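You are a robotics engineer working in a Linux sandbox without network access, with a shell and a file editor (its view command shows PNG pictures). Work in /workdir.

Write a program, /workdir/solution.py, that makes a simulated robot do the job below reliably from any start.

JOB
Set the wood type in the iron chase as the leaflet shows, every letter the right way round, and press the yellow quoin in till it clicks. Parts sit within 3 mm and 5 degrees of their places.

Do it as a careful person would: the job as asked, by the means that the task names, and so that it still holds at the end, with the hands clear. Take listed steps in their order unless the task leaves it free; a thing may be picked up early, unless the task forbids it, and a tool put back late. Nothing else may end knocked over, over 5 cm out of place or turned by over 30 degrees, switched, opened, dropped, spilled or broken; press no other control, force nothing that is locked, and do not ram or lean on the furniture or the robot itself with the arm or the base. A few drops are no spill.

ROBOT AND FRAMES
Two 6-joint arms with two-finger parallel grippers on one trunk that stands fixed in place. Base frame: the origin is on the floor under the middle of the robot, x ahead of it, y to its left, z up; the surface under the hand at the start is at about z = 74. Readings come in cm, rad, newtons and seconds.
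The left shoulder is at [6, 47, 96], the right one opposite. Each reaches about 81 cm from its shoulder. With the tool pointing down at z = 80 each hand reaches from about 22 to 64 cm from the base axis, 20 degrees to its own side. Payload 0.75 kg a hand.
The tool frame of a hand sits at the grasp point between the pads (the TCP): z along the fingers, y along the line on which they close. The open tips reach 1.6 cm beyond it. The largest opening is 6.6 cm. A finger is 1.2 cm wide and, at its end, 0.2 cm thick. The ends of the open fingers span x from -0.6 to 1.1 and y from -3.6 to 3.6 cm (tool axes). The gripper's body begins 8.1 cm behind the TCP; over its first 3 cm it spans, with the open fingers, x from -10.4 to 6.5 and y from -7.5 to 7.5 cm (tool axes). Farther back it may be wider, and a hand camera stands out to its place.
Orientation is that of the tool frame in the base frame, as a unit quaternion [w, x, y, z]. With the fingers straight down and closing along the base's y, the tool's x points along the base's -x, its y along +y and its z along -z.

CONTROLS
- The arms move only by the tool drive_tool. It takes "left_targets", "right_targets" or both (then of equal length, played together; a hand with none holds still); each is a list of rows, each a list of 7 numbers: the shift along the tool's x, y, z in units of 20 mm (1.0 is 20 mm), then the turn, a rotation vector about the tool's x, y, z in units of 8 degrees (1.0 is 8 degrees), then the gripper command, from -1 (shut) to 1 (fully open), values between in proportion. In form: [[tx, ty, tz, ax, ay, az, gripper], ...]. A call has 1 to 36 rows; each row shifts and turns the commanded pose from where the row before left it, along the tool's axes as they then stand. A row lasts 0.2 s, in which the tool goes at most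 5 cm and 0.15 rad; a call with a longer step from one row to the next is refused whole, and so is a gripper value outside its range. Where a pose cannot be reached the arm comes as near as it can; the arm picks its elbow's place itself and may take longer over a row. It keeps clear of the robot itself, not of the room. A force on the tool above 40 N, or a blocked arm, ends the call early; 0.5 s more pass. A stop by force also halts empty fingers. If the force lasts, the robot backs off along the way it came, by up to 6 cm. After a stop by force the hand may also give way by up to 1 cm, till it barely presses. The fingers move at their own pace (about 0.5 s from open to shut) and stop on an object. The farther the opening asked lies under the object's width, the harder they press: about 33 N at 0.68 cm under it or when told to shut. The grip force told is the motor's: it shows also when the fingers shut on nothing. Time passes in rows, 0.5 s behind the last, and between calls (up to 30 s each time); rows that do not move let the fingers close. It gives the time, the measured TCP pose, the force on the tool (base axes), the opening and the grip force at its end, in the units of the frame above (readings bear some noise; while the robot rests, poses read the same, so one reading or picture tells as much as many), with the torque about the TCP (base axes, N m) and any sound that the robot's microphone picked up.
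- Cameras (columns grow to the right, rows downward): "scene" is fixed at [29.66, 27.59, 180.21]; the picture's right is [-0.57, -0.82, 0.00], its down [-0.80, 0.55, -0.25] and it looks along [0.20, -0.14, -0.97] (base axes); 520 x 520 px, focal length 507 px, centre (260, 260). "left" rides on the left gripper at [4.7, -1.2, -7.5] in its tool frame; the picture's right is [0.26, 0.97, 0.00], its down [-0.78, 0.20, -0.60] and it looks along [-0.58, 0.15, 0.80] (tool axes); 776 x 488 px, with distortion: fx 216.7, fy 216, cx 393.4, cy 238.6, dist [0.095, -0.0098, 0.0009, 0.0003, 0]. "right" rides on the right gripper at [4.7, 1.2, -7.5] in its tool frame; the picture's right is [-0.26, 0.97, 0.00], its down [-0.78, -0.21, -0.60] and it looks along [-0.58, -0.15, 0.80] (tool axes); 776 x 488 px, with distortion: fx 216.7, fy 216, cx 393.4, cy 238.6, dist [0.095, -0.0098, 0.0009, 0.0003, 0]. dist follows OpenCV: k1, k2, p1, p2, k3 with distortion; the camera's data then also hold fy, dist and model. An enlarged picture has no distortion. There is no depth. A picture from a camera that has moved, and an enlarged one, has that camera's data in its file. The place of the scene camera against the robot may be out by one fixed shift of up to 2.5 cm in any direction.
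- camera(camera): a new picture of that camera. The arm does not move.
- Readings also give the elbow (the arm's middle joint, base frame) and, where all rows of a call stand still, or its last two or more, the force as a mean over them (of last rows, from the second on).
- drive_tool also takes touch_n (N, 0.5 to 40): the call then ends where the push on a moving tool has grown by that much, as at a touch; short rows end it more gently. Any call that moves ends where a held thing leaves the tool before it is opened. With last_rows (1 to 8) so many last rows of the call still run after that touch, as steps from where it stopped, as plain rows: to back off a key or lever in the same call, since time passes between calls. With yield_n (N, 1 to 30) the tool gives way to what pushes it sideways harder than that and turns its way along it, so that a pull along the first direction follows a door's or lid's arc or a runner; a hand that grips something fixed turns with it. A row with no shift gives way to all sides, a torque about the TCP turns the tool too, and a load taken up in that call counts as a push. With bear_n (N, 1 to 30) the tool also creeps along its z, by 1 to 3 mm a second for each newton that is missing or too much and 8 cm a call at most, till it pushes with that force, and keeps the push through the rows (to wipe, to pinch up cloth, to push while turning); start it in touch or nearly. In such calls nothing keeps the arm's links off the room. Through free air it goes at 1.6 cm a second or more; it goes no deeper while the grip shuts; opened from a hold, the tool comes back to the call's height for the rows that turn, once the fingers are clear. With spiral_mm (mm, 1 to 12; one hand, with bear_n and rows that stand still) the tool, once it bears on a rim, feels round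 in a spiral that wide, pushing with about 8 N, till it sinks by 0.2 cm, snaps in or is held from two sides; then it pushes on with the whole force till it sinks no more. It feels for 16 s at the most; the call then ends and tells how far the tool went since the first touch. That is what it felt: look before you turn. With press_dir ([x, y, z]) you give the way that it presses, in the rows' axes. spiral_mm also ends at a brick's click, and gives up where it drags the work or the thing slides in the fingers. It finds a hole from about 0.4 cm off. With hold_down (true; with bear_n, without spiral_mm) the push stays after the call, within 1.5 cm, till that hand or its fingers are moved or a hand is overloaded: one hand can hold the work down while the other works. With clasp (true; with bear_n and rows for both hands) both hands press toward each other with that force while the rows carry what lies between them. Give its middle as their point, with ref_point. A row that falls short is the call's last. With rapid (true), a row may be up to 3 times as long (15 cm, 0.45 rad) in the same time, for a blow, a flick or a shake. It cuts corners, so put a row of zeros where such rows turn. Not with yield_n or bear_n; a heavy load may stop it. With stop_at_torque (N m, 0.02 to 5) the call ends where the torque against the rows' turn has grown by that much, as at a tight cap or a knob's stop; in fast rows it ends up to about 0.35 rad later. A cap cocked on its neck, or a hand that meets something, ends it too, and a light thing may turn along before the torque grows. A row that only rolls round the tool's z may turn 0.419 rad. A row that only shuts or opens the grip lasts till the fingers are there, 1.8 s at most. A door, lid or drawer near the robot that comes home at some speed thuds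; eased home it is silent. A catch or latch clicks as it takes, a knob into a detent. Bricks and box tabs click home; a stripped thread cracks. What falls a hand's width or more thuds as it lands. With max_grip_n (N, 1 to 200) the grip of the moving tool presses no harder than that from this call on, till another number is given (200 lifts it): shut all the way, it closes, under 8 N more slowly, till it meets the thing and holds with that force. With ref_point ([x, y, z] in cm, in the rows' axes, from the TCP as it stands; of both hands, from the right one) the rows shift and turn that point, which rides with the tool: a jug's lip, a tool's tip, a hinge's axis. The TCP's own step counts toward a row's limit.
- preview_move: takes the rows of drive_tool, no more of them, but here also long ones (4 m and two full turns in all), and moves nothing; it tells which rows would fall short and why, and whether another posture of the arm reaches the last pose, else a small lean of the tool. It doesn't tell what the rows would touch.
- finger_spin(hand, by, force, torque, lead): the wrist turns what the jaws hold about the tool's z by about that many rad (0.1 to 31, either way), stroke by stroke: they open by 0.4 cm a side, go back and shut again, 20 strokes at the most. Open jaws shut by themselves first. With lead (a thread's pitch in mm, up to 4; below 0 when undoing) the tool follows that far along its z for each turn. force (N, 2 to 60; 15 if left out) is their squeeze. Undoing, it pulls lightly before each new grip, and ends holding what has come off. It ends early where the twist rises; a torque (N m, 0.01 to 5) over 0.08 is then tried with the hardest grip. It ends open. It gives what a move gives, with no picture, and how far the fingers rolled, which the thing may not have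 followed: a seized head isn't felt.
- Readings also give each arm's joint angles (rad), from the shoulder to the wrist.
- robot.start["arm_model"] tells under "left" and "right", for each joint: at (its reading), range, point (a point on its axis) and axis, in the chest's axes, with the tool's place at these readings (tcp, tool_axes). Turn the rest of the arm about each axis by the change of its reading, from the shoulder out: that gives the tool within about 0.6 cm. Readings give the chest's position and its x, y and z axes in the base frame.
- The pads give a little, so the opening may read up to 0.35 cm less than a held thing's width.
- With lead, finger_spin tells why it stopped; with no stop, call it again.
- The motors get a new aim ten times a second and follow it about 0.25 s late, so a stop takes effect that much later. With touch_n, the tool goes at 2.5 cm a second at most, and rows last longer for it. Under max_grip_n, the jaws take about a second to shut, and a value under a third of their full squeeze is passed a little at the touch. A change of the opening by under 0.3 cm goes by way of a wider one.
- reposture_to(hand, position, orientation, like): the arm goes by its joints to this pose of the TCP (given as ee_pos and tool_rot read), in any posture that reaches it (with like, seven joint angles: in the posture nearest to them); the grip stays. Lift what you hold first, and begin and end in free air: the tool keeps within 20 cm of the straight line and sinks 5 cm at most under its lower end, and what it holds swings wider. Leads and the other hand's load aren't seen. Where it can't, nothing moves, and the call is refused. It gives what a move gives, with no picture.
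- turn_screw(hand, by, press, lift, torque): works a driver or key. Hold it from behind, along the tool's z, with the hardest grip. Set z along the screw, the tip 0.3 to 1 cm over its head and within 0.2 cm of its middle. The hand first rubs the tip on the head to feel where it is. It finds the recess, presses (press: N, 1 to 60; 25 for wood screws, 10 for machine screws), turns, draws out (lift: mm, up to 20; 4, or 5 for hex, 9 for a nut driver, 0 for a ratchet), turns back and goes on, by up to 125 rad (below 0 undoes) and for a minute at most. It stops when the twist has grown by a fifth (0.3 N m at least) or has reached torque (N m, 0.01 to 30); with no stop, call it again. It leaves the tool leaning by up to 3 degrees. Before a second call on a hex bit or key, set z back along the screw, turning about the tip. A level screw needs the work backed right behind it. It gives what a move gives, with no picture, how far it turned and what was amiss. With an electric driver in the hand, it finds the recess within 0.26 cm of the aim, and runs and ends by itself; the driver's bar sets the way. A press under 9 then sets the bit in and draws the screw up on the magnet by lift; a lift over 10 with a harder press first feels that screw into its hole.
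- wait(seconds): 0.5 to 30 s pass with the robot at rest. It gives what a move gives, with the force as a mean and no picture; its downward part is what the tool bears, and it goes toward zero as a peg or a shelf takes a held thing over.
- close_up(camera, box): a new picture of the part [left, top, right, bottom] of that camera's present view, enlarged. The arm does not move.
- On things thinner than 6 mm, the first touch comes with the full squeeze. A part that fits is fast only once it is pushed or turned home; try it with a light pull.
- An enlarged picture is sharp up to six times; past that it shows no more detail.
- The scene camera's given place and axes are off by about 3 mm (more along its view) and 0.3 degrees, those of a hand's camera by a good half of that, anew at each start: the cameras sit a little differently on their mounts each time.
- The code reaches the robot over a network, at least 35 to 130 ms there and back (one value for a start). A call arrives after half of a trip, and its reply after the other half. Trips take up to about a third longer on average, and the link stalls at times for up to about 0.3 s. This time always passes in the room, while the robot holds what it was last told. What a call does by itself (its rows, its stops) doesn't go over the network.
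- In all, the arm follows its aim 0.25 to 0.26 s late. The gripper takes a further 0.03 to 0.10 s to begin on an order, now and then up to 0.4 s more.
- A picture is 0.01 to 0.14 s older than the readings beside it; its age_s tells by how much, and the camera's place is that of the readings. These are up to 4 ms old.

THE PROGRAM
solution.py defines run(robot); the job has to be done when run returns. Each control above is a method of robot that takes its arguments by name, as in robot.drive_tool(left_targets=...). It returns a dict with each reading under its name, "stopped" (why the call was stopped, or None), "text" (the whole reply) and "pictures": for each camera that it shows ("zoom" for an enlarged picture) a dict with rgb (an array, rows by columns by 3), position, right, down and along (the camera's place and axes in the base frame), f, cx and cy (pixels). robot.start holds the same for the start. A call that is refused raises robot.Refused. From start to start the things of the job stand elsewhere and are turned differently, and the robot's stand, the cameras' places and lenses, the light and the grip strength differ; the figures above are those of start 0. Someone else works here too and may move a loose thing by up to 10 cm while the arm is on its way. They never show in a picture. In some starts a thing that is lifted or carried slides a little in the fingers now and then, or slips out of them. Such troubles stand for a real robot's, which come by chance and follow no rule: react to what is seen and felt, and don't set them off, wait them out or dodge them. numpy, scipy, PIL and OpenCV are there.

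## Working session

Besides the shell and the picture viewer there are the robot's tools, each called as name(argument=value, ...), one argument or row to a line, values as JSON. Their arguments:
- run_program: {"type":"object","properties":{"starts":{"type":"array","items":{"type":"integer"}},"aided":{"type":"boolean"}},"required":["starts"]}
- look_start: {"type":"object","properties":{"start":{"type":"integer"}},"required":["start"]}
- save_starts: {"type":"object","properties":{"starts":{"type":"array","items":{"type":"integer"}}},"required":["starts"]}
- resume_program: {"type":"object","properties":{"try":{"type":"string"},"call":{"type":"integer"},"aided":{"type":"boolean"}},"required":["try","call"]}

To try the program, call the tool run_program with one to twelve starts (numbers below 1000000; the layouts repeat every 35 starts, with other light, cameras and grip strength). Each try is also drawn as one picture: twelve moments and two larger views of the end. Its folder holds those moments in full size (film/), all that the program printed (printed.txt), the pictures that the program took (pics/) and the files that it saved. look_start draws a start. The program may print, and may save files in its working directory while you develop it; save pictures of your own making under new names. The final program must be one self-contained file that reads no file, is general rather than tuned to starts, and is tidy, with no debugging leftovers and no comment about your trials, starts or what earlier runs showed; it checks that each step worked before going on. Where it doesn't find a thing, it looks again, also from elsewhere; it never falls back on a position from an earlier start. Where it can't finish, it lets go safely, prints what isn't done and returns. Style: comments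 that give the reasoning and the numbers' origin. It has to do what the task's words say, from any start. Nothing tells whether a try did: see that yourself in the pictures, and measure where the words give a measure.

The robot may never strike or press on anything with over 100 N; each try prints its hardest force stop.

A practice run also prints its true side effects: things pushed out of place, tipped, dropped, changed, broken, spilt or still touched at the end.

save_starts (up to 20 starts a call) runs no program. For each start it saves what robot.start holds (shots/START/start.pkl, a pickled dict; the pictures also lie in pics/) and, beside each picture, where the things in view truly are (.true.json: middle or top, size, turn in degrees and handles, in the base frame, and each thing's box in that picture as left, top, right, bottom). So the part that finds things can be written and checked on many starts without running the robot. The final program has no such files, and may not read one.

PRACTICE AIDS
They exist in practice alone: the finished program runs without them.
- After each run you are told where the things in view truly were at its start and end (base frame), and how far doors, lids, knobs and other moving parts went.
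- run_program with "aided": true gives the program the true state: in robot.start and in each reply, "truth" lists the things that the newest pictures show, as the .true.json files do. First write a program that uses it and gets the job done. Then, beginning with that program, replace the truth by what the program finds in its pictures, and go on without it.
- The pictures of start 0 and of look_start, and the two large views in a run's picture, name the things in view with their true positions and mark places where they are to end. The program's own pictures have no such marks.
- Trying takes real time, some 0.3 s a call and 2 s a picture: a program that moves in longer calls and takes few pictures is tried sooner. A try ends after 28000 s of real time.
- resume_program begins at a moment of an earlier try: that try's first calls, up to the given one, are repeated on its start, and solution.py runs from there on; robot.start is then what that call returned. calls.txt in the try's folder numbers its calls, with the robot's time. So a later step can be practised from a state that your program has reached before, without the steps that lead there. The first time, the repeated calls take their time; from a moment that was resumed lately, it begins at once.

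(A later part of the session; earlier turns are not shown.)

run_program(
  starts=[58,26,114,119,160,161,162,163],
)

```text
start 58: the program ran to its end; ended at 985 s after 505 calls; force stops 0; side effects: none; picture: runs/032_start58/film.png
truly, at the start (base frame, cm): letter m block middle [52.1, -18.5, 76.1], turned 135.0 degrees; letter e block middle [61.2, -16.9, 75.6], turned 131.0 degrees; letter r block middle [63.8, -3.8, 75.2], turned 13.0 degrees; letter r block middle [38.0, -20.7, 76.1], turned 38.0 degrees; letter y block middle [53.7, 25.5, 76.1], turned 118.0 degrees; spacing strip middle [35.4, 21.5, 75.5], turned -22.0 degrees; star ornament middle [41.6, -39.3, 75.2], turned -171.0 degrees; letter a block middle [54.6, -30.0, 76.1], turned 111.0 degrees; letter n block middle [54.2, -36.4, 76.1], turned 90.0 degrees; letter d block middle [34.9, 35.2, 75.2], turned -152.0 degrees; star ornament middle [68.2, 20.4, 75.2], turned -15.0 degrees; spacing strip middle [31.5, -26.0, 75.5], turned -90.0 degrees; letter b block middle [36.6, 12.7, 76.1], turned 69.0 degrees; letter r block middle [35.8, -15.4, 76.1], turned -92.0 degrees; letter i block middle [47.4, 22.2, 76.1], turned -3.0 degrees; letter g block middle [60.2, 14.8, 75.8], turned 85.0 degrees
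truly, at the end (base frame, cm): letter m block middle [54.1, -10.3, 76.4], turned -90.0 degrees; letter e block middle [54.1, -6.8, 76.4], turned -90.0 degrees; letter r block middle [54.1, -3.9, 76.4], turned -90.0 degrees; letter r block middle [43.9, -8.2, 76.4], turned -90.0 degrees; letter y block middle [54.1, 2.2, 76.4], turned -90.0 degrees; spacing strip middle [46.5, -4.5, 75.8], turned 90.0 degrees; star ornament middle [49.0, -10.8, 76.4], turned 0.0 degrees; letter a block middle [49.0, -7.3, 76.4], turned -90.0 degrees; letter n block middle [49.0, -3.9, 76.4], turned 90.0 degrees; letter d block middle [49.0, -0.9, 76.4], turned -90.0 degrees; star ornament middle [49.0, 2.2, 76.4], turned 0.0 degrees; spacing strip middle [51.6, -4.3, 75.8], turned -90.0 degrees; letter b block middle [43.9, -11.2, 76.4], turned -90.0 degrees; letter r block middle [54.1, -0.9, 76.4], turned -90.0 degrees; letter i block middle [43.9, -5.9, 76.4], turned -90.0 degrees; letter g block middle [43.9, -3.5, 76.4], turned -90.0 degrees
calls 505 rounds 29 cpu 58 chase [0.18 0.15 0.1 ] ['heard: snap']
Done: the type is set and the quoin has clicked.

start 26: the program ran to its end; ended at 1097 s after 572 calls; force stops 0; side effects: none; picture: runs/032_start26/film.png
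truly, at the start (base frame, cm): letter m block middle [48.4, -29.5, 76.1], turned -103.0 degrees; letter e block middle [40.0, -37.1, 75.2], turned -53.0 degrees; letter r block middle [55.9, 4.5, 75.6], turned 6.0 degrees; letter r block middle [34.9, -13.9, 76.1], turned -109.0 degrees; letter y block middle [45.8, 21.7, 76.1], turned 133.0 degrees; spacing strip middle [26.5, 22.0, 75.5], turned -90.0 degrees; star ornament middle [39.6, -29.1, 76.1], turned 88.0 degrees; letter a block middle [46.4, -39.7, 75.2], turned 112.0 degrees; letter n block middle [39.7, -23.7, 76.1], turned -59.0 degrees; letter d block middle [52.9, 32.3, 76.1], turned 94.0 degrees; star ornament middle [58.6, 16.1, 75.2], turned -111.0 degrees; spacing strip middle [26.5, -21.0, 75.5], turned -90.0 degrees; letter b block middle [47.2, 29.3, 76.1], turned -64.0 degrees; letter r block middle [55.6, -27.5, 75.7], turned -92.0 degrees; letter i block middle [52.4, 38.8, 75.2], turned 74.0 degrees; letter g block middle [31.1, 37.5, 75.2], turned -115.0 degrees
truly, at the end (base frame, cm): letter m block middle [49.1, -5.7, 76.4], turned -90.0 degrees; letter e block middle [49.1, -2.1, 76.4], turned -90.0 degrees; letter r block middle [49.1, 3.7, 76.4], turned -90.0 degrees; letter r block middle [49.1, 0.7, 76.4], turned -90.0 degrees; letter y block middle [49.1, 7.0, 76.4], turned -90.0 degrees; spacing strip middle [41.5, 0.3, 75.8], turned 90.0 degrees; star ornament middle [44.0, 6.9, 76.4], turned 0.0 degrees; letter a block middle [44.0, -2.7, 76.4], turned -90.0 degrees; letter n block middle [44.0, 0.7, 76.4], turned -90.0 degrees; letter d block middle [44.0, 3.7, 76.4], turned -90.0 degrees; star ornament middle [44.0, -6.2, 76.4], turned 180.0 degrees; spacing strip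 middle [46.6, 0.3, 75.8], turned -90.0 degrees; letter b block middle [38.9, -6.4, 76.4], turned -90.0 degrees; letter r block middle [38.9, -3.5, 76.4], turned -90.0 degrees; letter i block middle [38.9, -1.2, 76.4], turned -90.0 degrees; letter g block middle [38.9, 1.2, 76.4], turned -90.0 degrees
Setback: R isn't where it was
Setback: the fingers closed on nothing at R
Setback: stopped in row 8 (right hand): the held thing left the tool; the commanded pose is now the measured one
calls 572 rounds 31 cpu 62 chase [ 0.15 -0.12 -0.  ] ['heard: snap']
Done: the type is set and the quoin has clicked.

start 114: the program ran to its end; ended at 1659 s after 855 calls; force stops 0; side effects: none; picture: runs/032_start114/film.png
truly, at the start (base frame, cm): letter m block middle [48.1, -33.7, 75.2], turned -67.0 degrees; letter e block middle [43.1, -16.9, 76.1], turned -1.0 degrees; letter r block middle [61.6, 41.7, 75.2], turned -79.0 degrees; letter r block middle [58.2, -11.0, 76.1], turned 68.0 degrees; letter y block middle [48.7, 25.5, 76.1], turned -33.0 degrees; spacing strip middle [30.7, 36.3, 75.5], turned 74.0 degrees; star ornament middle [55.0, -18.4, 76.1], turned -110.0 degrees; letter a block middle [38.3, -32.9, 75.2], turned 67.0 degrees; letter n block middle [36.2, -13.5, 76.1], turned 6.0 degrees; letter d block middle [29.9, 18.7, 76.1], turned 63.0 degrees; star ornament middle [35.8, 18.6, 76.1], turned 3.0 degrees; spacing strip middle [31.5, -16.0, 75.5], turned -90.0 degrees; letter b block middle [62.0, 34.2, 75.2], turned 76.0 degrees; letter r block middle [61.8, 12.4, 75.2], turned -102.0 degrees; letter i block middle [60.8, 23.0, 75.7], turned -50.0 degrees; letter g block middle [37.3, 41.8, 75.2], turned 96.0 degrees
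truly, at the end (base frame, cm): letter m block middle [55.1, -0.8, 76.4], turned -89.0 degrees; letter e block middle [55.0, 2.7, 76.4], turned -89.0 degrees; letter r block middle [44.8, 1.2, 76.4], turned -89.0 degrees; letter r block middle [54.9, 8.6, 76.4], turned -89.0 degrees; letter y block middle [54.9, 11.8, 76.4], turned -89.0 degrees; spacing strip middle [47.3, 5.0, 75.8], turned 91.0 degrees; star ornament middle [49.8, 11.7, 76.4], turned -179.0 degrees; letter a block middle [49.9, 2.1, 76.4], turned -89.0 degrees; letter n block middle [49.9, 5.5, 76.4], turned -89.0 degrees; letter d block middle [49.8, 8.5, 76.4], turned -89.0 degrees; star ornament middle [50.0, -1.4, 76.4], turned -179.0 degrees; spacing strip middle [52.4, 5.2, 75.8], turned 91.0 degrees; letter b block middle [44.9, -1.7, 76.4], turned -89.0 degrees; letter r block middle [55.0, 5.6, 76.4], turned -89.0 degrees; letter i block middle [44.8, 3.5, 76.4], turned -89.0 degrees; letter g block middle [44.8, 5.9, 76.4], turned -89.0 degrees
Setback: stopped in row 9 (left hand): the held thing left the tool; the commanded pose is now the measured one
calls 855 rounds 53 cpu 167 chase [ 1.04 -0.43  0.88] ['heard: snap']
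Done: the type is set and the quoin has clicked.

start 119: the program ran to its end; ended at 1112 s after 569 calls; force stops 0; side effects: none; picture: runs/032_start119/film.png
truly, at the start (base frame, cm): letter m block middle [42.7, -23.7, 76.1], turned -93.0 degrees; letter e block middle [28.2, -29.3, 76.1], turned 152.0 degrees; letter r block middle [39.9, 23.7, 76.1], turned -111.0 degrees; letter r block middle [32.9, -15.4, 76.1], turned -138.0 degrees; letter y block middle [51.2, 28.6, 76.1], turned -109.0 degrees; spacing strip middle [28.6, 26.8, 75.5], turned -98.0 degrees; star ornament middle [56.4, -20.6, 75.6], turned -59.0 degrees; letter a block middle [52.5, -27.9, 76.1], turned -26.0 degrees; letter n block middle [55.7, -13.2, 75.7], turned 34.0 degrees; letter d block middle [56.7, -6.7, 75.2], turned -144.0 degrees; star ornament middle [56.2, 17.2, 75.6], turned -166.0 degrees; spacing strip middle [26.7, -17.6, 75.5], turned -83.0 degrees; letter b block middle [30.4, 14.3, 76.1], turned 15.0 degrees; letter r block middle [34.9, -33.7, 75.6], turned 148.0 degrees; letter i block middle [57.1, -0.3, 75.2], turned -67.0 degrees; letter g block middle [49.8, 38.5, 75.2], turned 2.0 degrees
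truly, at the end (base frame, cm): letter m block middle [49.1, -5.5, 76.4], turned -90.0 degrees; letter e block middle [49.1, -2.0, 76.4], turned -90.0 degrees; letter r block middle [49.1, 3.9, 76.4], turned -90.0 degrees; letter r block middle [49.1, 0.9, 76.4], turned -90.0 degrees; letter y block middle [49.1, 7.0, 76.4], turned -90.0 degrees; spacing strip middle [41.4, 0.4, 75.8], turned -90.0 degrees; star ornament middle [44.0, 7.0, 76.4], turned 0.0 degrees; letter a block middle [44.0, -2.6, 76.4], turned -90.0 degrees; letter n block middle [44.0, 0.8, 76.4], turned 90.0 degrees; letter d block middle [44.0, 3.8, 76.4], turned -90.0 degrees; star ornament middle [44.0, -6.1, 76.4], turned 90.0 degrees; spacing strip middle [46.5, 0.5, 75.8], turned -90.0 degrees; letter b block middle [38.9, -6.4, 76.4], turned -90.0 degrees; letter r block middle [38.9, -3.4, 76.4], turned -90.0 degrees; letter i block middle [38.9, -1.1, 76.4], turned -90.0 degrees; letter g block middle [38.9, 1.2, 76.4], turned -90.0 degrees
Setback: the fingers didn't get down beside D
calls 569 rounds 27 cpu 90 chase [ 0.14 -0.06 -0.01] ['heard: snap']
Done: the type is set and the quoin has clicked.

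start 160: the program ran to its end; ended at 1140 s after 668 calls; force stops 0; side effects: none; picture: runs/032_start160/film.png
truly, at the start (base frame, cm): letter m block middle [51.4, -14.5, 76.1], turned -6.0 degrees; letter e block middle [38.1, -17.3, 76.1], turned 25.0 degrees; letter r block middle [44.6, 28.9, 76.1], turned -69.0 degrees; letter r block middle [45.6, -26.0, 76.1], turned -130.0 degrees; letter y block middle [58.5, -6.8, 75.2], turned 2.0 degrees; spacing strip middle [26.5, 22.0, 75.5], turned -90.0 degrees; star ornament middle [50.6, -33.4, 75.6], turned 167.0 degrees; letter a block middle [35.0, -40.6, 75.2], turned -39.0 degrees; letter n block middle [45.0, -39.4, 75.2], turned 33.0 degrees; letter d block middle [54.2, 18.6, 76.1], turned 153.0 degrees; star ornament middle [42.1, 22.1, 76.1], turned 145.0 degrees; spacing strip middle [26.5, -21.0, 75.5], turned -90.0 degrees; letter b block middle [54.0, 25.8, 76.1], turned 93.0 degrees; letter r block middle [52.3, -26.3, 76.1], turned -40.0 degrees; letter i block middle [56.5, 9.1, 74.8], turned -16.0 degrees; letter g block middle [38.8, 33.5, 75.8], turned 156.0 degrees
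truly, at the end (base frame, cm): letter m block middle [49.1, -5.6, 76.4], turned -90.0 degrees; letter e block middle [49.1, -2.1, 76.4], turned -90.0 degrees; letter r block middle [38.9, -3.5, 76.4], turned -90.0 degrees; letter r block middle [49.1, 0.8, 76.4], turned -90.0 degrees; letter y block middle [49.1, 7.0, 76.4], turned -90.0 degrees; spacing strip middle [46.6, 0.4, 75.8], turned 90.0 degrees; star ornament middle [44.0, 6.8, 76.4], turned 0.0 degrees; letter a block middle [44.0, -2.7, 76.4], turned -90.0 degrees; letter n block middle [44.0, 0.7, 76.4], turned 90.0 degrees; letter d block middle [44.0, 3.7, 76.4], turned -90.0 degrees; star ornament middle [44.0, -6.2, 76.4], turned 0.0 degrees; spacing strip middle [41.5, 0.3, 75.8], turned 90.0 degrees; letter b block middle [38.9, -6.5, 76.4], turned -90.0 degrees; letter r block middle [49.1, 3.8, 76.4], turned -90.0 degrees; letter i block middle [38.9, -1.2, 76.4], turned 90.0 degrees; letter g block middle [38.9, 1.1, 76.4], turned -90.0 degrees
Setback: injected drop of R
Setback: injected drop of D
Setback: injected drop of strip
Setback: injected drop of I
calls 668 rounds 36 cpu 80 chase [ 0.16 -0.17  0.18] ['heard: snap']
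Done: the type is set and the quoin has clicked.

start 161: the program ran to its end; ended at 1231 s after 669 calls; force stops 0; side effects: none; picture: runs/032_start161/film.png
truly, at the start (base frame, cm): letter m block middle [36.8, 0.1, 76.1], turned -66.0 degrees; letter e block middle [40.4, -23.1, 75.2], turned 126.0 degrees; letter r block middle [61.1, 23.9, 75.7], turned -143.0 degrees; letter r block middle [51.2, -12.8, 76.1], turned -26.0 degrees; letter y block middle [61.6, 8.3, 75.6], turned -51.0 degrees; spacing strip middle [40.4, 46.5, 75.5], turned -90.0 degrees; star ornament middle [61.3, 0.8, 75.6], turned 75.0 degrees; letter a block middle [66.1, -12.9, 75.2], turned -97.0 degrees; letter n block middle [41.6, -12.0, 76.1], turned -65.0 degrees; letter d block middle [50.6, 29.4, 76.1], turned 58.0 degrees; star ornament middle [30.3, 43.6, 76.1], turned -153.0 degrees; spacing strip middle [29.8, -11.0, 75.5], turned -81.0 degrees; letter b block middle [31.1, 5.3, 76.1], turned -166.0 degrees; letter r block middle [43.8, 30.4, 76.1], turned 102.0 degrees; letter i block middle [59.0, 35.8, 76.1], turned 63.0 degrees; letter g block middle [51.4, 52.5, 75.2], turned -3.0 degrees
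truly, at the end (base frame, cm): letter m block middle [54.2, 9.3, 76.4], turned -90.0 degrees; letter e block middle [54.2, 12.9, 76.4], turned -90.0 degrees; letter r block middle [54.2, 18.7, 76.4], turned -90.0 degrees; letter r block middle [44.0, 11.5, 76.4], turned -90.0 degrees; letter y block middle [54.2, 21.9, 76.4], turned -90.0 degrees; spacing strip middle [51.6, 15.3, 75.8], turned 90.0 degrees; star ornament middle [49.1, 8.8, 76.4], turned -90.0 degrees; letter a block middle [49.1, 12.3, 76.4], turned -90.0 degrees; letter n block middle [49.1, 15.8, 76.4], turned -90.0 degrees; letter d block middle [49.1, 18.8, 76.4], turned -90.0 degrees; star ornament middle [49.1, 21.9, 76.4], turned 0.0 degrees; spacing strip middle [46.5, 15.3, 75.8], turned -90.0 degrees; letter b block middle [44.0, 8.6, 76.4], turned -90.0 degrees; letter r block middle [54.2, 15.7, 76.4], turned -90.0 degrees; letter i block middle [43.9, 13.9, 76.4], turned -90.0 degrees; letter g block middle [43.9, 16.2, 76.4], turned -90.0 degrees
Setback: E isn't where it was
Setback: injected drop of R
Setback: injected drop of Y
Setback: injected drop of Y
Setback: injected drop of *
calls 669 rounds 40 cpu 85 chase [ 0.2  -0.14 -0.02] ['heard: snap', 'heard: pop', 'heard: snap']
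Done: the type is set and the quoin has clicked.

start 162: the program ran to its end; ended at 1218 s after 626 calls; force stops 0; side effects: none; picture: runs/032_start162/film.png
truly, at the start (base frame, cm): letter m block middle [54.8, -25.4, 76.1], turned -17.0 degrees; letter e block middle [49.6, -21.6, 76.1], turned 179.0 degrees; letter r block middle [61.4, 5.8, 75.6], turned -13.0 degrees; letter r block middle [37.6, -21.8, 76.1], turned -91.0 degrees; letter y block middle [65.4, 30.8, 75.2], turned -46.0 degrees; spacing strip middle [31.2, 32.7, 75.5], turned 73.0 degrees; star ornament middle [37.5, -10.5, 76.1], turned -82.0 degrees; letter a block middle [57.4, -16.8, 76.1], turned -12.0 degrees; letter n block middle [45.0, -7.7, 76.1], turned 28.0 degrees; letter d block middle [46.7, 45.2, 75.2], turned -158.0 degrees; star ornament middle [53.3, 31.8, 76.1], turned 79.0 degrees; spacing strip middle [31.0, -22.6, 75.5], turned -105.0 degrees; letter b block middle [47.5, 39.4, 75.6], turned -51.0 degrees; letter r block middle [52.2, -10.6, 76.1], turned 79.0 degrees; letter i block middle [39.7, 29.2, 76.1], turned 51.0 degrees; letter g block middle [40.3, 36.4, 76.1], turned -140.0 degrees
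truly, at the end (base frame, cm): letter m block middle [54.1, -0.7, 76.4], turned -90.0 degrees; letter e block middle [54.1, 2.9, 76.4], turned -90.0 degrees; letter r block middle [54.1, 5.7, 76.4], turned -90.0 degrees; letter r block middle [43.9, 1.5, 76.4], turned -90.0 degrees; letter y block middle [54.1, 11.9, 76.4], turned -90.0 degrees; spacing strip middle [51.5, 5.3, 75.8], turned 90.0 degrees; star ornament middle [49.0, -1.2, 76.4], turned -90.0 degrees; letter a block middle [49.0, 2.3, 76.4], turned -90.0 degrees; letter n block middle [49.0, 5.7, 76.4], turned 90.0 degrees; letter d block middle [49.0, 8.7, 76.4], turned -90.0 degrees; star ornament middle [49.0, 11.9, 76.4], turned 180.0 degrees; spacing strip middle [46.4, 5.3, 75.8], turned 90.0 degrees; letter b block middle [43.9, -1.4, 76.4], turned -90.0 degrees; letter r block middle [54.1, 8.7, 76.4], turned -90.0 degrees; letter i block middle [43.9, 3.8, 76.4], turned -90.0 degrees; letter g block middle [43.9, 6.2, 76.4], turned -90.0 degrees
Setback: injected drop of E
Setback: injected drop of Y
Setback: injected drop of B
Setback: injected drop of B
calls 626 rounds 37 cpu 66 chase [ 0.12 -0.12 -0.04] ['heard: snap']
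Done: the type is set and the quoin has clicked.

start 163: the program ran to its end; ended at 1273 s after 692 calls; force stops 0; side effects: none; picture: runs/032_start163/film.png
truly, at the start (base frame, cm): letter m block middle [52.1, -18.5, 76.1], turned 135.0 degrees; letter e block middle [61.2, -16.9, 75.6], turned 131.0 degrees; letter r block middle [63.8, -3.8, 75.2], turned 13.0 degrees; letter r block middle [38.0, -20.7, 76.1], turned 38.0 degrees; letter y block middle [53.7, 25.5, 76.1], turned 118.0 degrees; spacing strip middle [35.4, 21.5, 75.5], turned -22.0 degrees; star ornament middle [41.6, -39.3, 75.2], turned -171.0 degrees; letter a block middle [54.6, -30.0, 76.1], turned 111.0 degrees; letter n block middle [54.2, -36.4, 76.1], turned 90.0 degrees; letter d block middle [34.9, 35.2, 75.2], turned -152.0 degrees; star ornament middle [68.2, 20.4, 75.2], turned -15.0 degrees; spacing strip middle [31.5, -26.0, 75.5], turned -90.0 degrees; letter b block middle [36.6, 12.7, 76.1], turned 69.0 degrees; letter r block middle [35.8, -15.4, 76.1], turned -92.0 degrees; letter i block middle [47.4, 22.2, 76.1], turned -3.0 degrees; letter g block middle [60.2, 14.8, 75.8], turned 85.0 degrees
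truly, at the end (base frame, cm): letter m block middle [54.5, -10.4, 76.4], turned -90.0 degrees; letter e block middle [54.5, -6.8, 76.4], turned -90.0 degrees; letter r block middle [54.5, -4.0, 76.4], turned -90.0 degrees; letter r block middle [44.3, -8.1, 76.4], turned -90.0 degrees; letter y block middle [54.6, 2.2, 76.4], turned -90.0 degrees; spacing strip middle [46.9, -4.4, 75.8], turned 90.0 degrees; star ornament middle [49.4, -11.0, 76.4], turned 0.0 degrees; letter a block middle [49.4, -7.4, 76.4], turned -90.0 degrees; letter n block middle [49.4, -4.0, 76.4], turned 90.0 degrees; letter d block middle [49.5, -1.0, 76.4], turned -90.0 degrees; star ornament middle [49.5, 2.1, 76.4], turned 0.0 degrees; spacing strip middle [52.0, -4.4, 75.8], turned -90.0 degrees; letter b block middle [44.3, -11.2, 76.4], turned -90.0 degrees; letter r block middle [54.6, -1.0, 76.4], turned -90.0 degrees; letter i block middle [44.3, -5.8, 76.4], turned -90.0 degrees; letter g block middle [44.3, -3.5, 76.4], turned -90.0 degrees
Setback: R isn't where it was
Setback: injected drop of E
Setback: injected drop of T
Setback: injected drop of H
Setback: injected drop of H
calls 692 rounds 39 cpu 75 chase [ 0.54  0.14 -0.37] ['heard: snap']
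Done: the type is set and the quoin has clicked.
```

```bash
cd /workdir; ls; cat build.sh; cat solution.py; cat dev/which; cat dev/cfg.json; wc -l src/*.py; ls runs | tail -20
```

```text
build.sh
dev
pics
runs
shots
solution.py
src
start0
#!/bin/bash
cd /workdir; cat src/[a-z]_*.py > dev/sol.py
import sys; sys.path.insert(0,'/workdir/dev')
import os; os.environ['OMP_NUM_THREADS']='1'
import importlib
def run(robot): importlib.import_module(open('/workdir/dev/which').read().strip()).run(robot)
x2
{"n":60,"drop":[160,161,162,163],"drops":4}
    79 src/a_geometry.py
   268 src/b_things.py
   304 src/c_vision.py
   287 src/d_search.py
    51 src/e_kinematics.py
   289 src/f_arm.py
   325 src/g_scene.py
   300 src/h_planner.py
   485 src/i_job.py
  2388 total
026_start50
026_start52
026_start55
026_start58
031_start103
031_start104
031_start110
031_start114
031_start119
031_start134
031_start151
031_start58
032_start114
032_start119
032_start160
032_start161
032_start162
032_start163
032_start26
032_start58
```

```bash
cd /workdir; cat src/i_job.py
```

```text
# ======================================================================================
# The job. Each round looks for the first place of the leaflet that isn't filled as it
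# should be and does one thing about it, so whatever goes wrong is made good in turn.
# ======================================================================================

ROUNDS = 70     # a job without setbacks takes about 27
EMPTY = 0.6     # a smaller gap holds nothing: the thinnest part measures 1.1 cm


class Stuck(Exception):
    """The job can't be finished."""


def leaning(leans):
    """Orientations of the tool that lean by these angles in any direction, with any roll."""
    return np.array([rot(rot(EZ * heading * DEG) @ EY * lean * DEG) @ rot(EZ * roll * DEG) @ DOWN
                     for heading in range(0, 360, 30) for lean in leans for roll in range(0, 360, 30)])


class Job:
    def __init__(self, robot):
        self.scene, self.arms = Scene(robot), [Arm(robot, "left"), Arm(robot, "right")]
        self.side, self.order = 1, []       # the way along y that rows are packed, and the places in turn
        self.place = None                   # the one that is being worked on
        self.upset = self.surveyed = False  # whether the last round failed; whether this one began with a survey
        self.searches = self.presses = 0    # those in a row that were in vain
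        self.inspections = 0

    # ---- getting about ---------------------------------------------------------------

    def room(self):
        """The height at which a hand passes over everything, and the leaflet."""
        held = [arm.load for arm in self.arms]
        tops = [part.kind.top(part.T) for part in self.scene.parts if part not in held]
        return max(tops + [BED_Z + BLOCK_HEIGHT]) + 1.3, self.scene.leaflet

    def relief(self, *left_out):
        return Relief([part for part in self.scene.parts if part not in left_out], self.scene.leaflet)

    def park(self, but=None):
        for arm in self.arms:
            if arm is not but:
                arm.park(*self.room())

    def hover(self, arm, T):
        """Brings an arm above the tool pose T, with the other one out of the way."""
        self.park(but=arm)
        arm.unpark()
        arm.travel(arm.raised(T, self.room()[0]), *self.room())

    def rise(self, arm):
        arm.slide(arm.raised(arm.tool, self.room()[0]), stride=0.8)

    def lower(self, arm, T, point):
        """Comes down on the tool pose T, stopping on the way to make up for the joints' sticking.
        Returns how far a point of the tool ends from where it should."""
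        def miss(goal):
            return apply(arm.tool, point) - apply(goal, point)

        above = shifted(T, EZ * max(miss(T)[2], 0))
        if length(miss(above)) > 0.25:
            arm.slide(above)
        arm.slide(T, stride=0.5)
        for _ in range(2):
            if length(miss(T)) > 0.2 and miss(T)[2] < 0.6:
                arm.slide(T)
        return miss(T)

    # ---- getting ready ---------------------------------------------------------------

    def prepare(self):
        for arm in self.arms:
            arm.anchor()
            arm.park(*self.room())
        base = next((base for _ in range(4) if (base := self.scene.find_chase()) is not None), None)
        if base is None:
            raise Stuck("the chase wasn't found")
        for arm in self.arms:
            arm.start_afresh(base)
        # Rows are packed away from the nearer shoulder: the hand then leans over the empty part of a row,
        # and the last block, which is the hardest, is the easiest to reach.
        self.side = 1 if base[1, 3] > 0 else -1
        self.order = sorted(PLACES, key=lambda place: (place.step, -self.side * place.in_chase[1, 3]))
        self.scene.stale = True

    def calibrate(self, arm):
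        """Looks at the chase and the mat from changing postures, each lower than the last as trust grows."""
        # An arm that is calibrated already knows best where the robot stands.
        arm.start_afresh(next((other.stand for other in self.arms if other.calibrated), arm.base))
        toward, relief, good = unit(apply(arm.stand, arm.shoulder) * (1, 1, 0)), self.relief(), 0
        # Each posture: how far from the chase toward the shoulder, the lean and the roll.
        postures = ((0, 20, 90), (8, 35, -90), (3, 30, 180), (20, 10, 0), (-3, 30, -90), (12, 15, 90))
        for k, (away, lean, roll) in enumerate(2 * postures):
            spot, tilt = away * toward + EZ * max(11 - 3 * good, 6), rot(np.cross(EZ, toward) * lean * DEG)
            tools = np.array([pose(spot + nearer * toward, tilt @ rot(EZ * (roll * arm.side + turn) * DEG) @ DOWN)
                              for nearer in range(0, 30, 2) for turn in (0, 35, -35)])
            usable = crowding(shifted(tools, -2.5 * EZ), FULL_GAP, relief, posture(arm, tools)) < 1.5
            if usable.any():
                self.hover(arm, tools[usable.argmax()])
                view, recognised = self.scene.look(arm)
                if recognised:
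                    self.scene.find_fingers(arm, view)
                    good += 1
            if good == 6 or k - good > 3 and good < 3:
                break
        arm.calibrated = good > 3
        if not arm.calibrated:
            raise Setback(f"the {arm.name} hand's camera doesn't recognise the chase")

    def survey(self):
        self.park()
        self.inspect(self.scene.survey())

    def peek(self, spot, number, *subjects):
        """Looks at a spot with whichever hand gets there best, from a side that changes with number.
        Returns the arm and its view, or None if neither gets near."""
        turns, relief = leaning((5, 25, 45)), self.relief()
        tools = np.concatenate([pose(spot, turns) @ pose(-EZ * distance) for distance in (9, 14, 20)])
        liking = 0.5 * tools[:, :3, 0] @ rot(EZ * 2.4 * number) @ EX + 0.1 * length(tools[:, :3, 3] - spot)
        costs = np.array([crowding(tools, FULL_GAP, relief, posture(arm, tools) + liking) + arm.parked
                          for arm in self.arms])
        which, k = np.unravel_index(costs.argmin(), costs.shape)
        if not np.isfinite(costs.min()):
            return None
        arm = self.arms[which]
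        arm.opening = FULL_GAP
        self.hover(arm, tools[k])
        return arm, self.scene.look(arm, *subjects)[0]

    def inspect(self, parts):
        """Takes a second look, from elsewhere, at parts that don't seem to lie as they should."""
        self.inspections += 1
        while parts:
            near = [part for part in parts if length(part.middle - parts[0].middle) < 5]
            for part in near:
                part.checked, part.flat = True, part.flat or part.kind.long
            self.peek(parts[0].middle, self.inspections, *near)
            parts = [part for part in parts if part not in near and part in self.scene.parts]

    def search(self, whole_table=True):
        """Seeks with the hands' cameras what the scene camera doesn't find: where it shows something
        like wood, in the chase, and then all over the table."""
        spots = self.scene.leads + [apply(CHASE.T, (0, y, 1)) for y in (-4, 4)]
        for k, x in enumerate((-17, -3, 11, 25) if whole_table else ()):
            spots += [np.array([x, y * (-1) ** k, 0.0]) for y in range(-48, 49, 16)]
        for spot in spots:
            if self.scene.missing() and (sight := self.peek(spot, self.searches)):
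                arm, view = sight
                self.scene.detect(view, lambda point, radius: view, arm.bodies())
        self.searches = self.searches + 1 if self.scene.missing() else 0

    # ---- taking and putting ----------------------------------------------------------

    def take(self, route):
        """Picks up the route's part, and returns the arm that holds it."""
        part, arm = route.part, None
        # A look may change the plan, but only twice: of two grasps about as good, each can seem the better.
        for _ in range(3):
            cost, best, hold, width = route.grasp()
            if not np.isfinite(cost):
                raise Setback(f"no grasp is left on {part.kind.name}")
            if best is arm and arm.is_over(part.T @ hold):
                break
            arm = best
            arm.opening = min(width + 2, FULL_GAP)
            self.hover(arm, part.T @ hold)
            self.scene.look(arm, part)
            if part not in self.scene.parts:
                raise Setback(f"{part.kind.name} isn't where it was")
            if self.scene.stale and not self.surveyed:
                raise Setback(f"something has been moved near {part.kind.name}")
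            route.relief = self.relief(part)
        T = part.T @ hold
        if not arm.is_over(T):
            raise Setback(f"{part.kind.name} doesn't keep its place")
        gaps = np.minimum(width + 2 * np.array([1.0, 0.75, SPARE]), FULL_GAP)
        gap = gaps[np.argmin(crowding(np.array([T] * 3), gaps, route.relief, np.array([0, 0.5, 1.0])))]
        if gap < arm.opening:
            arm.grip(gap)
        part.failed.append(hold)
        miss = self.lower(arm, T, TIP)
        if miss[2] > 0.35 or length(miss) > 0.6:
            raise Setback(f"the fingers didn't get down beside {part.kind.name}")
        arm.grip(0)
        if arm.gap < EMPTY:
            raise Setback(f"the fingers closed on nothing at {part.kind.name}")
        arm.load, arm.seat, part.flat, part.checked = part, self.seat_of(arm, part), False, False
        arm.taken_at = arm.tool, part.kind.bottom(part.T)
        self.rise(arm)
        self.scene.look(arm)
        part.failed.pop()
        return arm

    @staticmethod
    def seat_of(arm, part):
        """Where the closing fingers have brought a part: between them, and square to them if the gap says so."""
        seat, boxes = inv(arm.tool) @ part.T, part.kind.boxes[:2 if part.kind.long else 1]
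        middle, half = min(boxes, key=lambda box: box_distance(apply(inv(seat), TIP) - box[0], box[1]))
        seat = shifted(seat, -apply(seat, middle)[1] * EY)
        axis = np.abs(seat[1, :3]).argmax()
        if arm.gap < 2 * half[axis] + 0.15:
            seat = turned(seat, turn_between(seat[:3, axis] * np.sign(seat[1, axis]), EY), TIP)
        return seat

    def put(self, route, arm, place):
        """Puts the arm's load at its place or, failing that, somewhere from which it can get there."""
        part = arm.load

        def plan(firm):
            if arm.gap < EMPTY:
                raise Setback(f"{part.kind.name} has slipped out")
            route.relief = self.relief(part)
            route.berth = place and Berth(place, self.side, route.relief)
            square = np.abs(arm.seat[1, :3]).max() > np.cos(6 * DEG)
            way = route.way_down(arm, firm and square and part.seen > DOUBTFUL)
            if way is None:
                raise Setback(f"there is nowhere to put {part.kind.name}")
            return way

        for attempt in range(5):
            for looks in range(3):
                way = plan(attempt < 3)
                if (looks or attempt) and arm.is_over(way[0][0] @ inv(arm.seat)):
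                    break
                self.hover(arm, way[0][0] @ inv(arm.seat))
                self.scene.look(arm)
            if self.go_in(arm, way):
                return self.let_go(arm)
            self.rise(arm)
            self.scene.look(arm)
        raise Setback(f"{part.kind.name} can't be put down")

    def go_in(self, arm, way):
        """Takes the load along a way. Returns False if it has landed on something."""
        middle = arm.seat[:3, 3]
        for k, (T, force) in enumerate(way):
            goal = T @ inv(arm.seat)
            if k == 0:
                self.lower(arm, goal, middle)
            else:
                arm.slide(goal, stride=0.25, force=force, free=False)
            miss = apply(arm.tool, middle) - T[:3, 3]
            if abs(miss[2]) > 0.25:
                arm.slide(goal, stride=0.25, force=force - EZ * (miss[2] > 0), free=False)
                miss = apply(arm.tool, middle) - T[:3, 3]
            if miss[2] > 0.45:
                return False
        return True

    def let_go(self, arm):
        part = arm.load
        if arm.force.any():
            # Relaxed first, or the soft wrist would spring forward as the fingers open.
            arm.follow([arm.q], force=0.2 * arm.force, free=False)
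        part.T = arm.tool @ arm.seat
        part.T = turned(part.T, tilt_of(part.T), part.middle)
        part.T = shifted(part.T, EZ * (ground(*part.middle[:2]) - part.kind.bottom(part.T)))
        arm.load = None
        arm.grip(arm.gap + PAD_GIVE + 2 * SPARE)
        self.rise(arm)
        self.scene.look(arm, part, CHASE)

    def put_back(self, arm):
        """Where the load was taken from is the one spot that is sure to be free and within reach."""
        T, bottom = arm.taken_at
        self.hover(arm, T)
        self.scene.look(arm)
        T = shifted(T, EZ * max(bottom + LET_GO - arm.load.kind.bottom(T @ arm.seat), 0))
        self.lower(arm, T, TIP)
        self.let_go(arm)

    def carry(self, route, place=None):
        self.put(route, self.take(route), place)

    # ---- pushing ---------------------------------------------------------------------

    def push(self, part, target, way, at, force):
        """Pushes a part along way to its target pose with the closed fingertips, which meet it at
        the distance at from its middle. Returns False if there is no room for them."""
        across, outline = np.cross(EZ, way), hand_points(0)
        corners = apply(target, SIGNS * part.kind.half)
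        face, top = (corners @ way).min(), corners[:, 2].max()
        stroke = face - (apply(part.T, SIGNS * part.kind.half) @ way).min() + 0.45
        turns = leaning((12, 24, 36, 46))
        best, with_part, without = (np.inf,), self.relief(), self.relief(part)
        for height in BED_Z + np.array([0.35, 0.8, 1.35]):
            points = apply(pose(R=turns), outline)
            rise = height - points[:, :10, 2].min(1)
            # The foremost point that is lower than the part's top is the one that meets it.
            lead = points[np.arange(len(turns)), np.where(points[..., 2] + rise[:, None] < top, points @ way, -np.inf).argmax(1)]
            ends = pose(np.outer(face - lead @ way, way) + np.outer(target[:3, 3] @ across + at - lead @ across, across)
                        + np.outer(rise, EZ), turns)
            starts, extra = shifted(ends, -stroke * way), np.where(height > top - 0.5, np.inf, lead[:, 2] + rise)
            for arm in self.arms:
                costs = crowding(starts, 0, with_part, crowding(ends, 0, without, posture(arm, shifted(ends, 0.3 * way)) + extra))
                k = costs.argmin()
                best = min(best, (costs[k] + arm.parked, arm, starts[k], ends[k]), key=lambda option: option[0])
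        if not np.isfinite(best[0]):
            return False
        _, arm, start, end = best
        arm.opening = 0
        self.hover(arm, start)
        if self.lower(arm, start, TIP)[2] < 0.4:
            arm.slide(end, stride=0.3, free=False)
            arm.slide(end, force=force * way, free=False)
            arm.slide(shifted(end, -0.35 * way), free=False)
            part.T = shifted(turned(part.T, offset(target, part.T)[3:], part.middle), way * ((target[:3, 3] - part.middle) @ way))
        arm.opening, part.checked = 2.0, False
        self.rise(arm)
        self.scene.look(arm, part, CHASE)
        return True

    # ---- the leaflet's steps ---------------------------------------------------------

    @staticmethod
    def is_docked(part, place):
        """Whether a part lies on the bed, the right way round, at its place or short of it."""
        if part.kind is not place.kind:
            return False
        step = part.step_from(place.T)
        return (-3.2 < step[0] < 0.5 and abs(step[1]) < 0.8 and step[2] < 0.45
                and length(step[3:5]) < 8 * DEG and abs(step[5]) < 15 * DEG)

    def assign(self):
        """For each place in turn, the part that is docked there or None."""
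        return [(place, next((part for part in self.scene.parts if self.is_docked(part, place)), None)) for place in self.order]

    def advance(self):
        """Does the next thing that is to be done."""
        if not self.order:
            self.prepare()
        self.surveyed = self.scene.stale
        if self.scene.stale:
            self.survey()
            if self.scene.stale:
                return
        for arm in self.arms[::self.side]:
            if not arm.calibrated:
                return self.calibrate(arm)
            arm.clicked = False
        if self.scene.missing() and not self.searches:
            return self.search()
        loose = list(self.scene.parts)
        for self.place, part in self.assign():
            if part is None:
                return self.fill_place(self.place, loose)
            loose.remove(part)
            if part.kind.name == "quoin":
                return self.lock(part)
            step = part.step_from(self.place.T)
            if -step[0] + abs(step[5]) * part.kind.half[1] > 0.25 + 0.03 * self.place.step and part.pushes < 3:
                part.pushes += 1
                target = CHASE.T @ shifted(moved(inv(CHASE.T) @ part.T, -step), step[1] * EY)
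                if self.push(part, target, CHASE.T[:3, 0], np.clip(12 * step[5], -0.5, 0.5) * part.kind.half[1], 1.7):
                    return

    def fill_place(self, place, loose):
        """Brings a part to a place, after all that doesn't belong before it has been taken out of the chase."""
        inside = [part for part in loose if beyond_opening(apply(part.T, part.kind.corners)).min() < 0.5]
        if not all(part.checked for part in inside):
            return self.inspect(inside)
        candidates = [part for part in loose if part.kind is place.kind]
        if not candidates:
            if self.searches > 2:
                raise Stuck(f"{place.kind.name} wasn't found")
            self.survey()
            return self.search()
        part = min(candidates, key=lambda part: (part not in inside, length(part.middle)))
        for other in inside:
            if other is not part:
                return self.fetch(other, None, loose)
        self.fetch(part, place, loose)

    def fetch(self, part, place, loose):
        """Takes a part to a place, or out of the way; first a neighbour, if that is what hinders it."""
        def route_without(*others):
            relief = self.relief(part, *others)
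            return Route(self.arms, part, relief, place and Berth(place, self.side, relief))

        part.pushes, route = 0, route_without()
        if np.isfinite(route.grasp()[0]):
            return self.carry(route, place)
        others = sorted((other for other in loose if other is not part), key=lambda other: other.distance(part.middle))
        for n in range(1, 4):
            if np.isfinite(route_without(*others[:n]).grasp()[0]):
                return self.fetch(others[n - 1], None, others)
        if part.checked:
            raise Stuck(f"no grasp was found for {part.kind.name}")
        self.inspect([part])

    def lock(self, quoin):
        """Presses the quoin's knob straight down with the closed fingertips, harder and harder till it clicks."""
        self.presses += 1
        if self.presses % 3 == 0:
            return self.fetch(quoin, self.place, [quoin])       # it may sit badly, so it is put in anew
        turns, relief = leaning((0, 8, 16, 24)), self.relief(quoin)

        def tools():
            return pose(apply(quoin.T, EZ * (quoin.kind.half[2] + KNOB[2])), turns) @ pose(-TIP)

        costs = np.array([crowding(tools(), 0, relief, posture(arm, tools())) + 0.3 * arm.parked for arm in self.arms])
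        which, k = np.unravel_index((costs + np.abs(turns[:, :, 1] @ quoin.T[:3, 1])).argmin(), costs.shape)
        if not np.isfinite(costs[which, k]):
            raise Stuck("the quoin's knob is out of reach")
        arm = self.arms[which]
        arm.opening = 4.0
        self.hover(arm, tools()[k])
        self.scene.look(arm, quoin, CHASE)
        if quoin not in self.scene.parts or not self.is_docked(quoin, self.place):
            raise Setback("the quoin isn't where it was")
        arm.grip(0)
        self.lower(arm, tools()[k], TIP)
        # Against something firm the wrist reads up to three times the force aimed at; 40 N would stop it.
        for force in (3, 5, 7, 9, 11, 13):
            if not arm.clicked:
                arm.follow([arm.joints(tools()[k])] * 3, force=-force * EZ, free=False)
        arm.follow([arm.q] * 3, free=False)
        self.rise(arm)
        if not arm.clicked:
            raise Setback("the quoin didn't click")

    @property
    def locked(self):
        return self.place is not None and self.place.kind.name == "quoin" and any(arm.clicked for arm in self.arms)

    # ---- the whole -------------------------------------------------------------------

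    def recover(self):
        """After a setback: lifts the hand clear, and puts down what it still holds."""
        for arm in self.arms:
            if not arm.parked:
                self.rise(arm)
                arm.anchor()
            if arm.load is not None and arm.gap < EMPTY:
                self.scene.forget(arm.load)
                arm.load = None
            if arm.load is not None:
                self.put_back(arm)
        self.scene.stale, self.upset = True, False

    def work(self):
        for _ in range(ROUNDS):
            try:
                if self.upset:
                    self.recover()
                if self.locked:
                    return
                self.advance()
            except Setback as reason:
                print("Setback:", reason)
                self.upset = True
        raise Stuck("too many steps have failed")

    def withdraw(self):
        """Leaves the hands empty and parked, and looks the bench over once more."""
        for _ in range(4):
            try:
                if self.upset or any(arm.load is not None for arm in self.arms):
                    self.recover()
                if self.order:
                    self.survey()
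                if self.locked and self.scene.missing():
                    self.search(whole_table=False)
                return self.park()
            except Setback:
                self.upset = True

    def report(self):
        """What is left undone."""
        # The chase has only 2 mm to spare each way, so whatever lies in it with the quoin in is near enough.
        undone = [f"{place.kind.name} (step {place.step + 1}) isn't seen at its place"
                  for place, part in self.assign() if part is None]
        return undone + ([] if self.locked else ["the quoin hasn't clicked" if self.order else "nothing is set"])


def run(robot):
    job = Job(robot)
    try:
        job.work()
    except Stuck as reason:
        print("Giving up:", reason)
    job.withdraw()
    undone = job.report()
    print("Not done: " + "; ".join(undone) if undone else "Done: the type is set and the quoin has clicked.")
```

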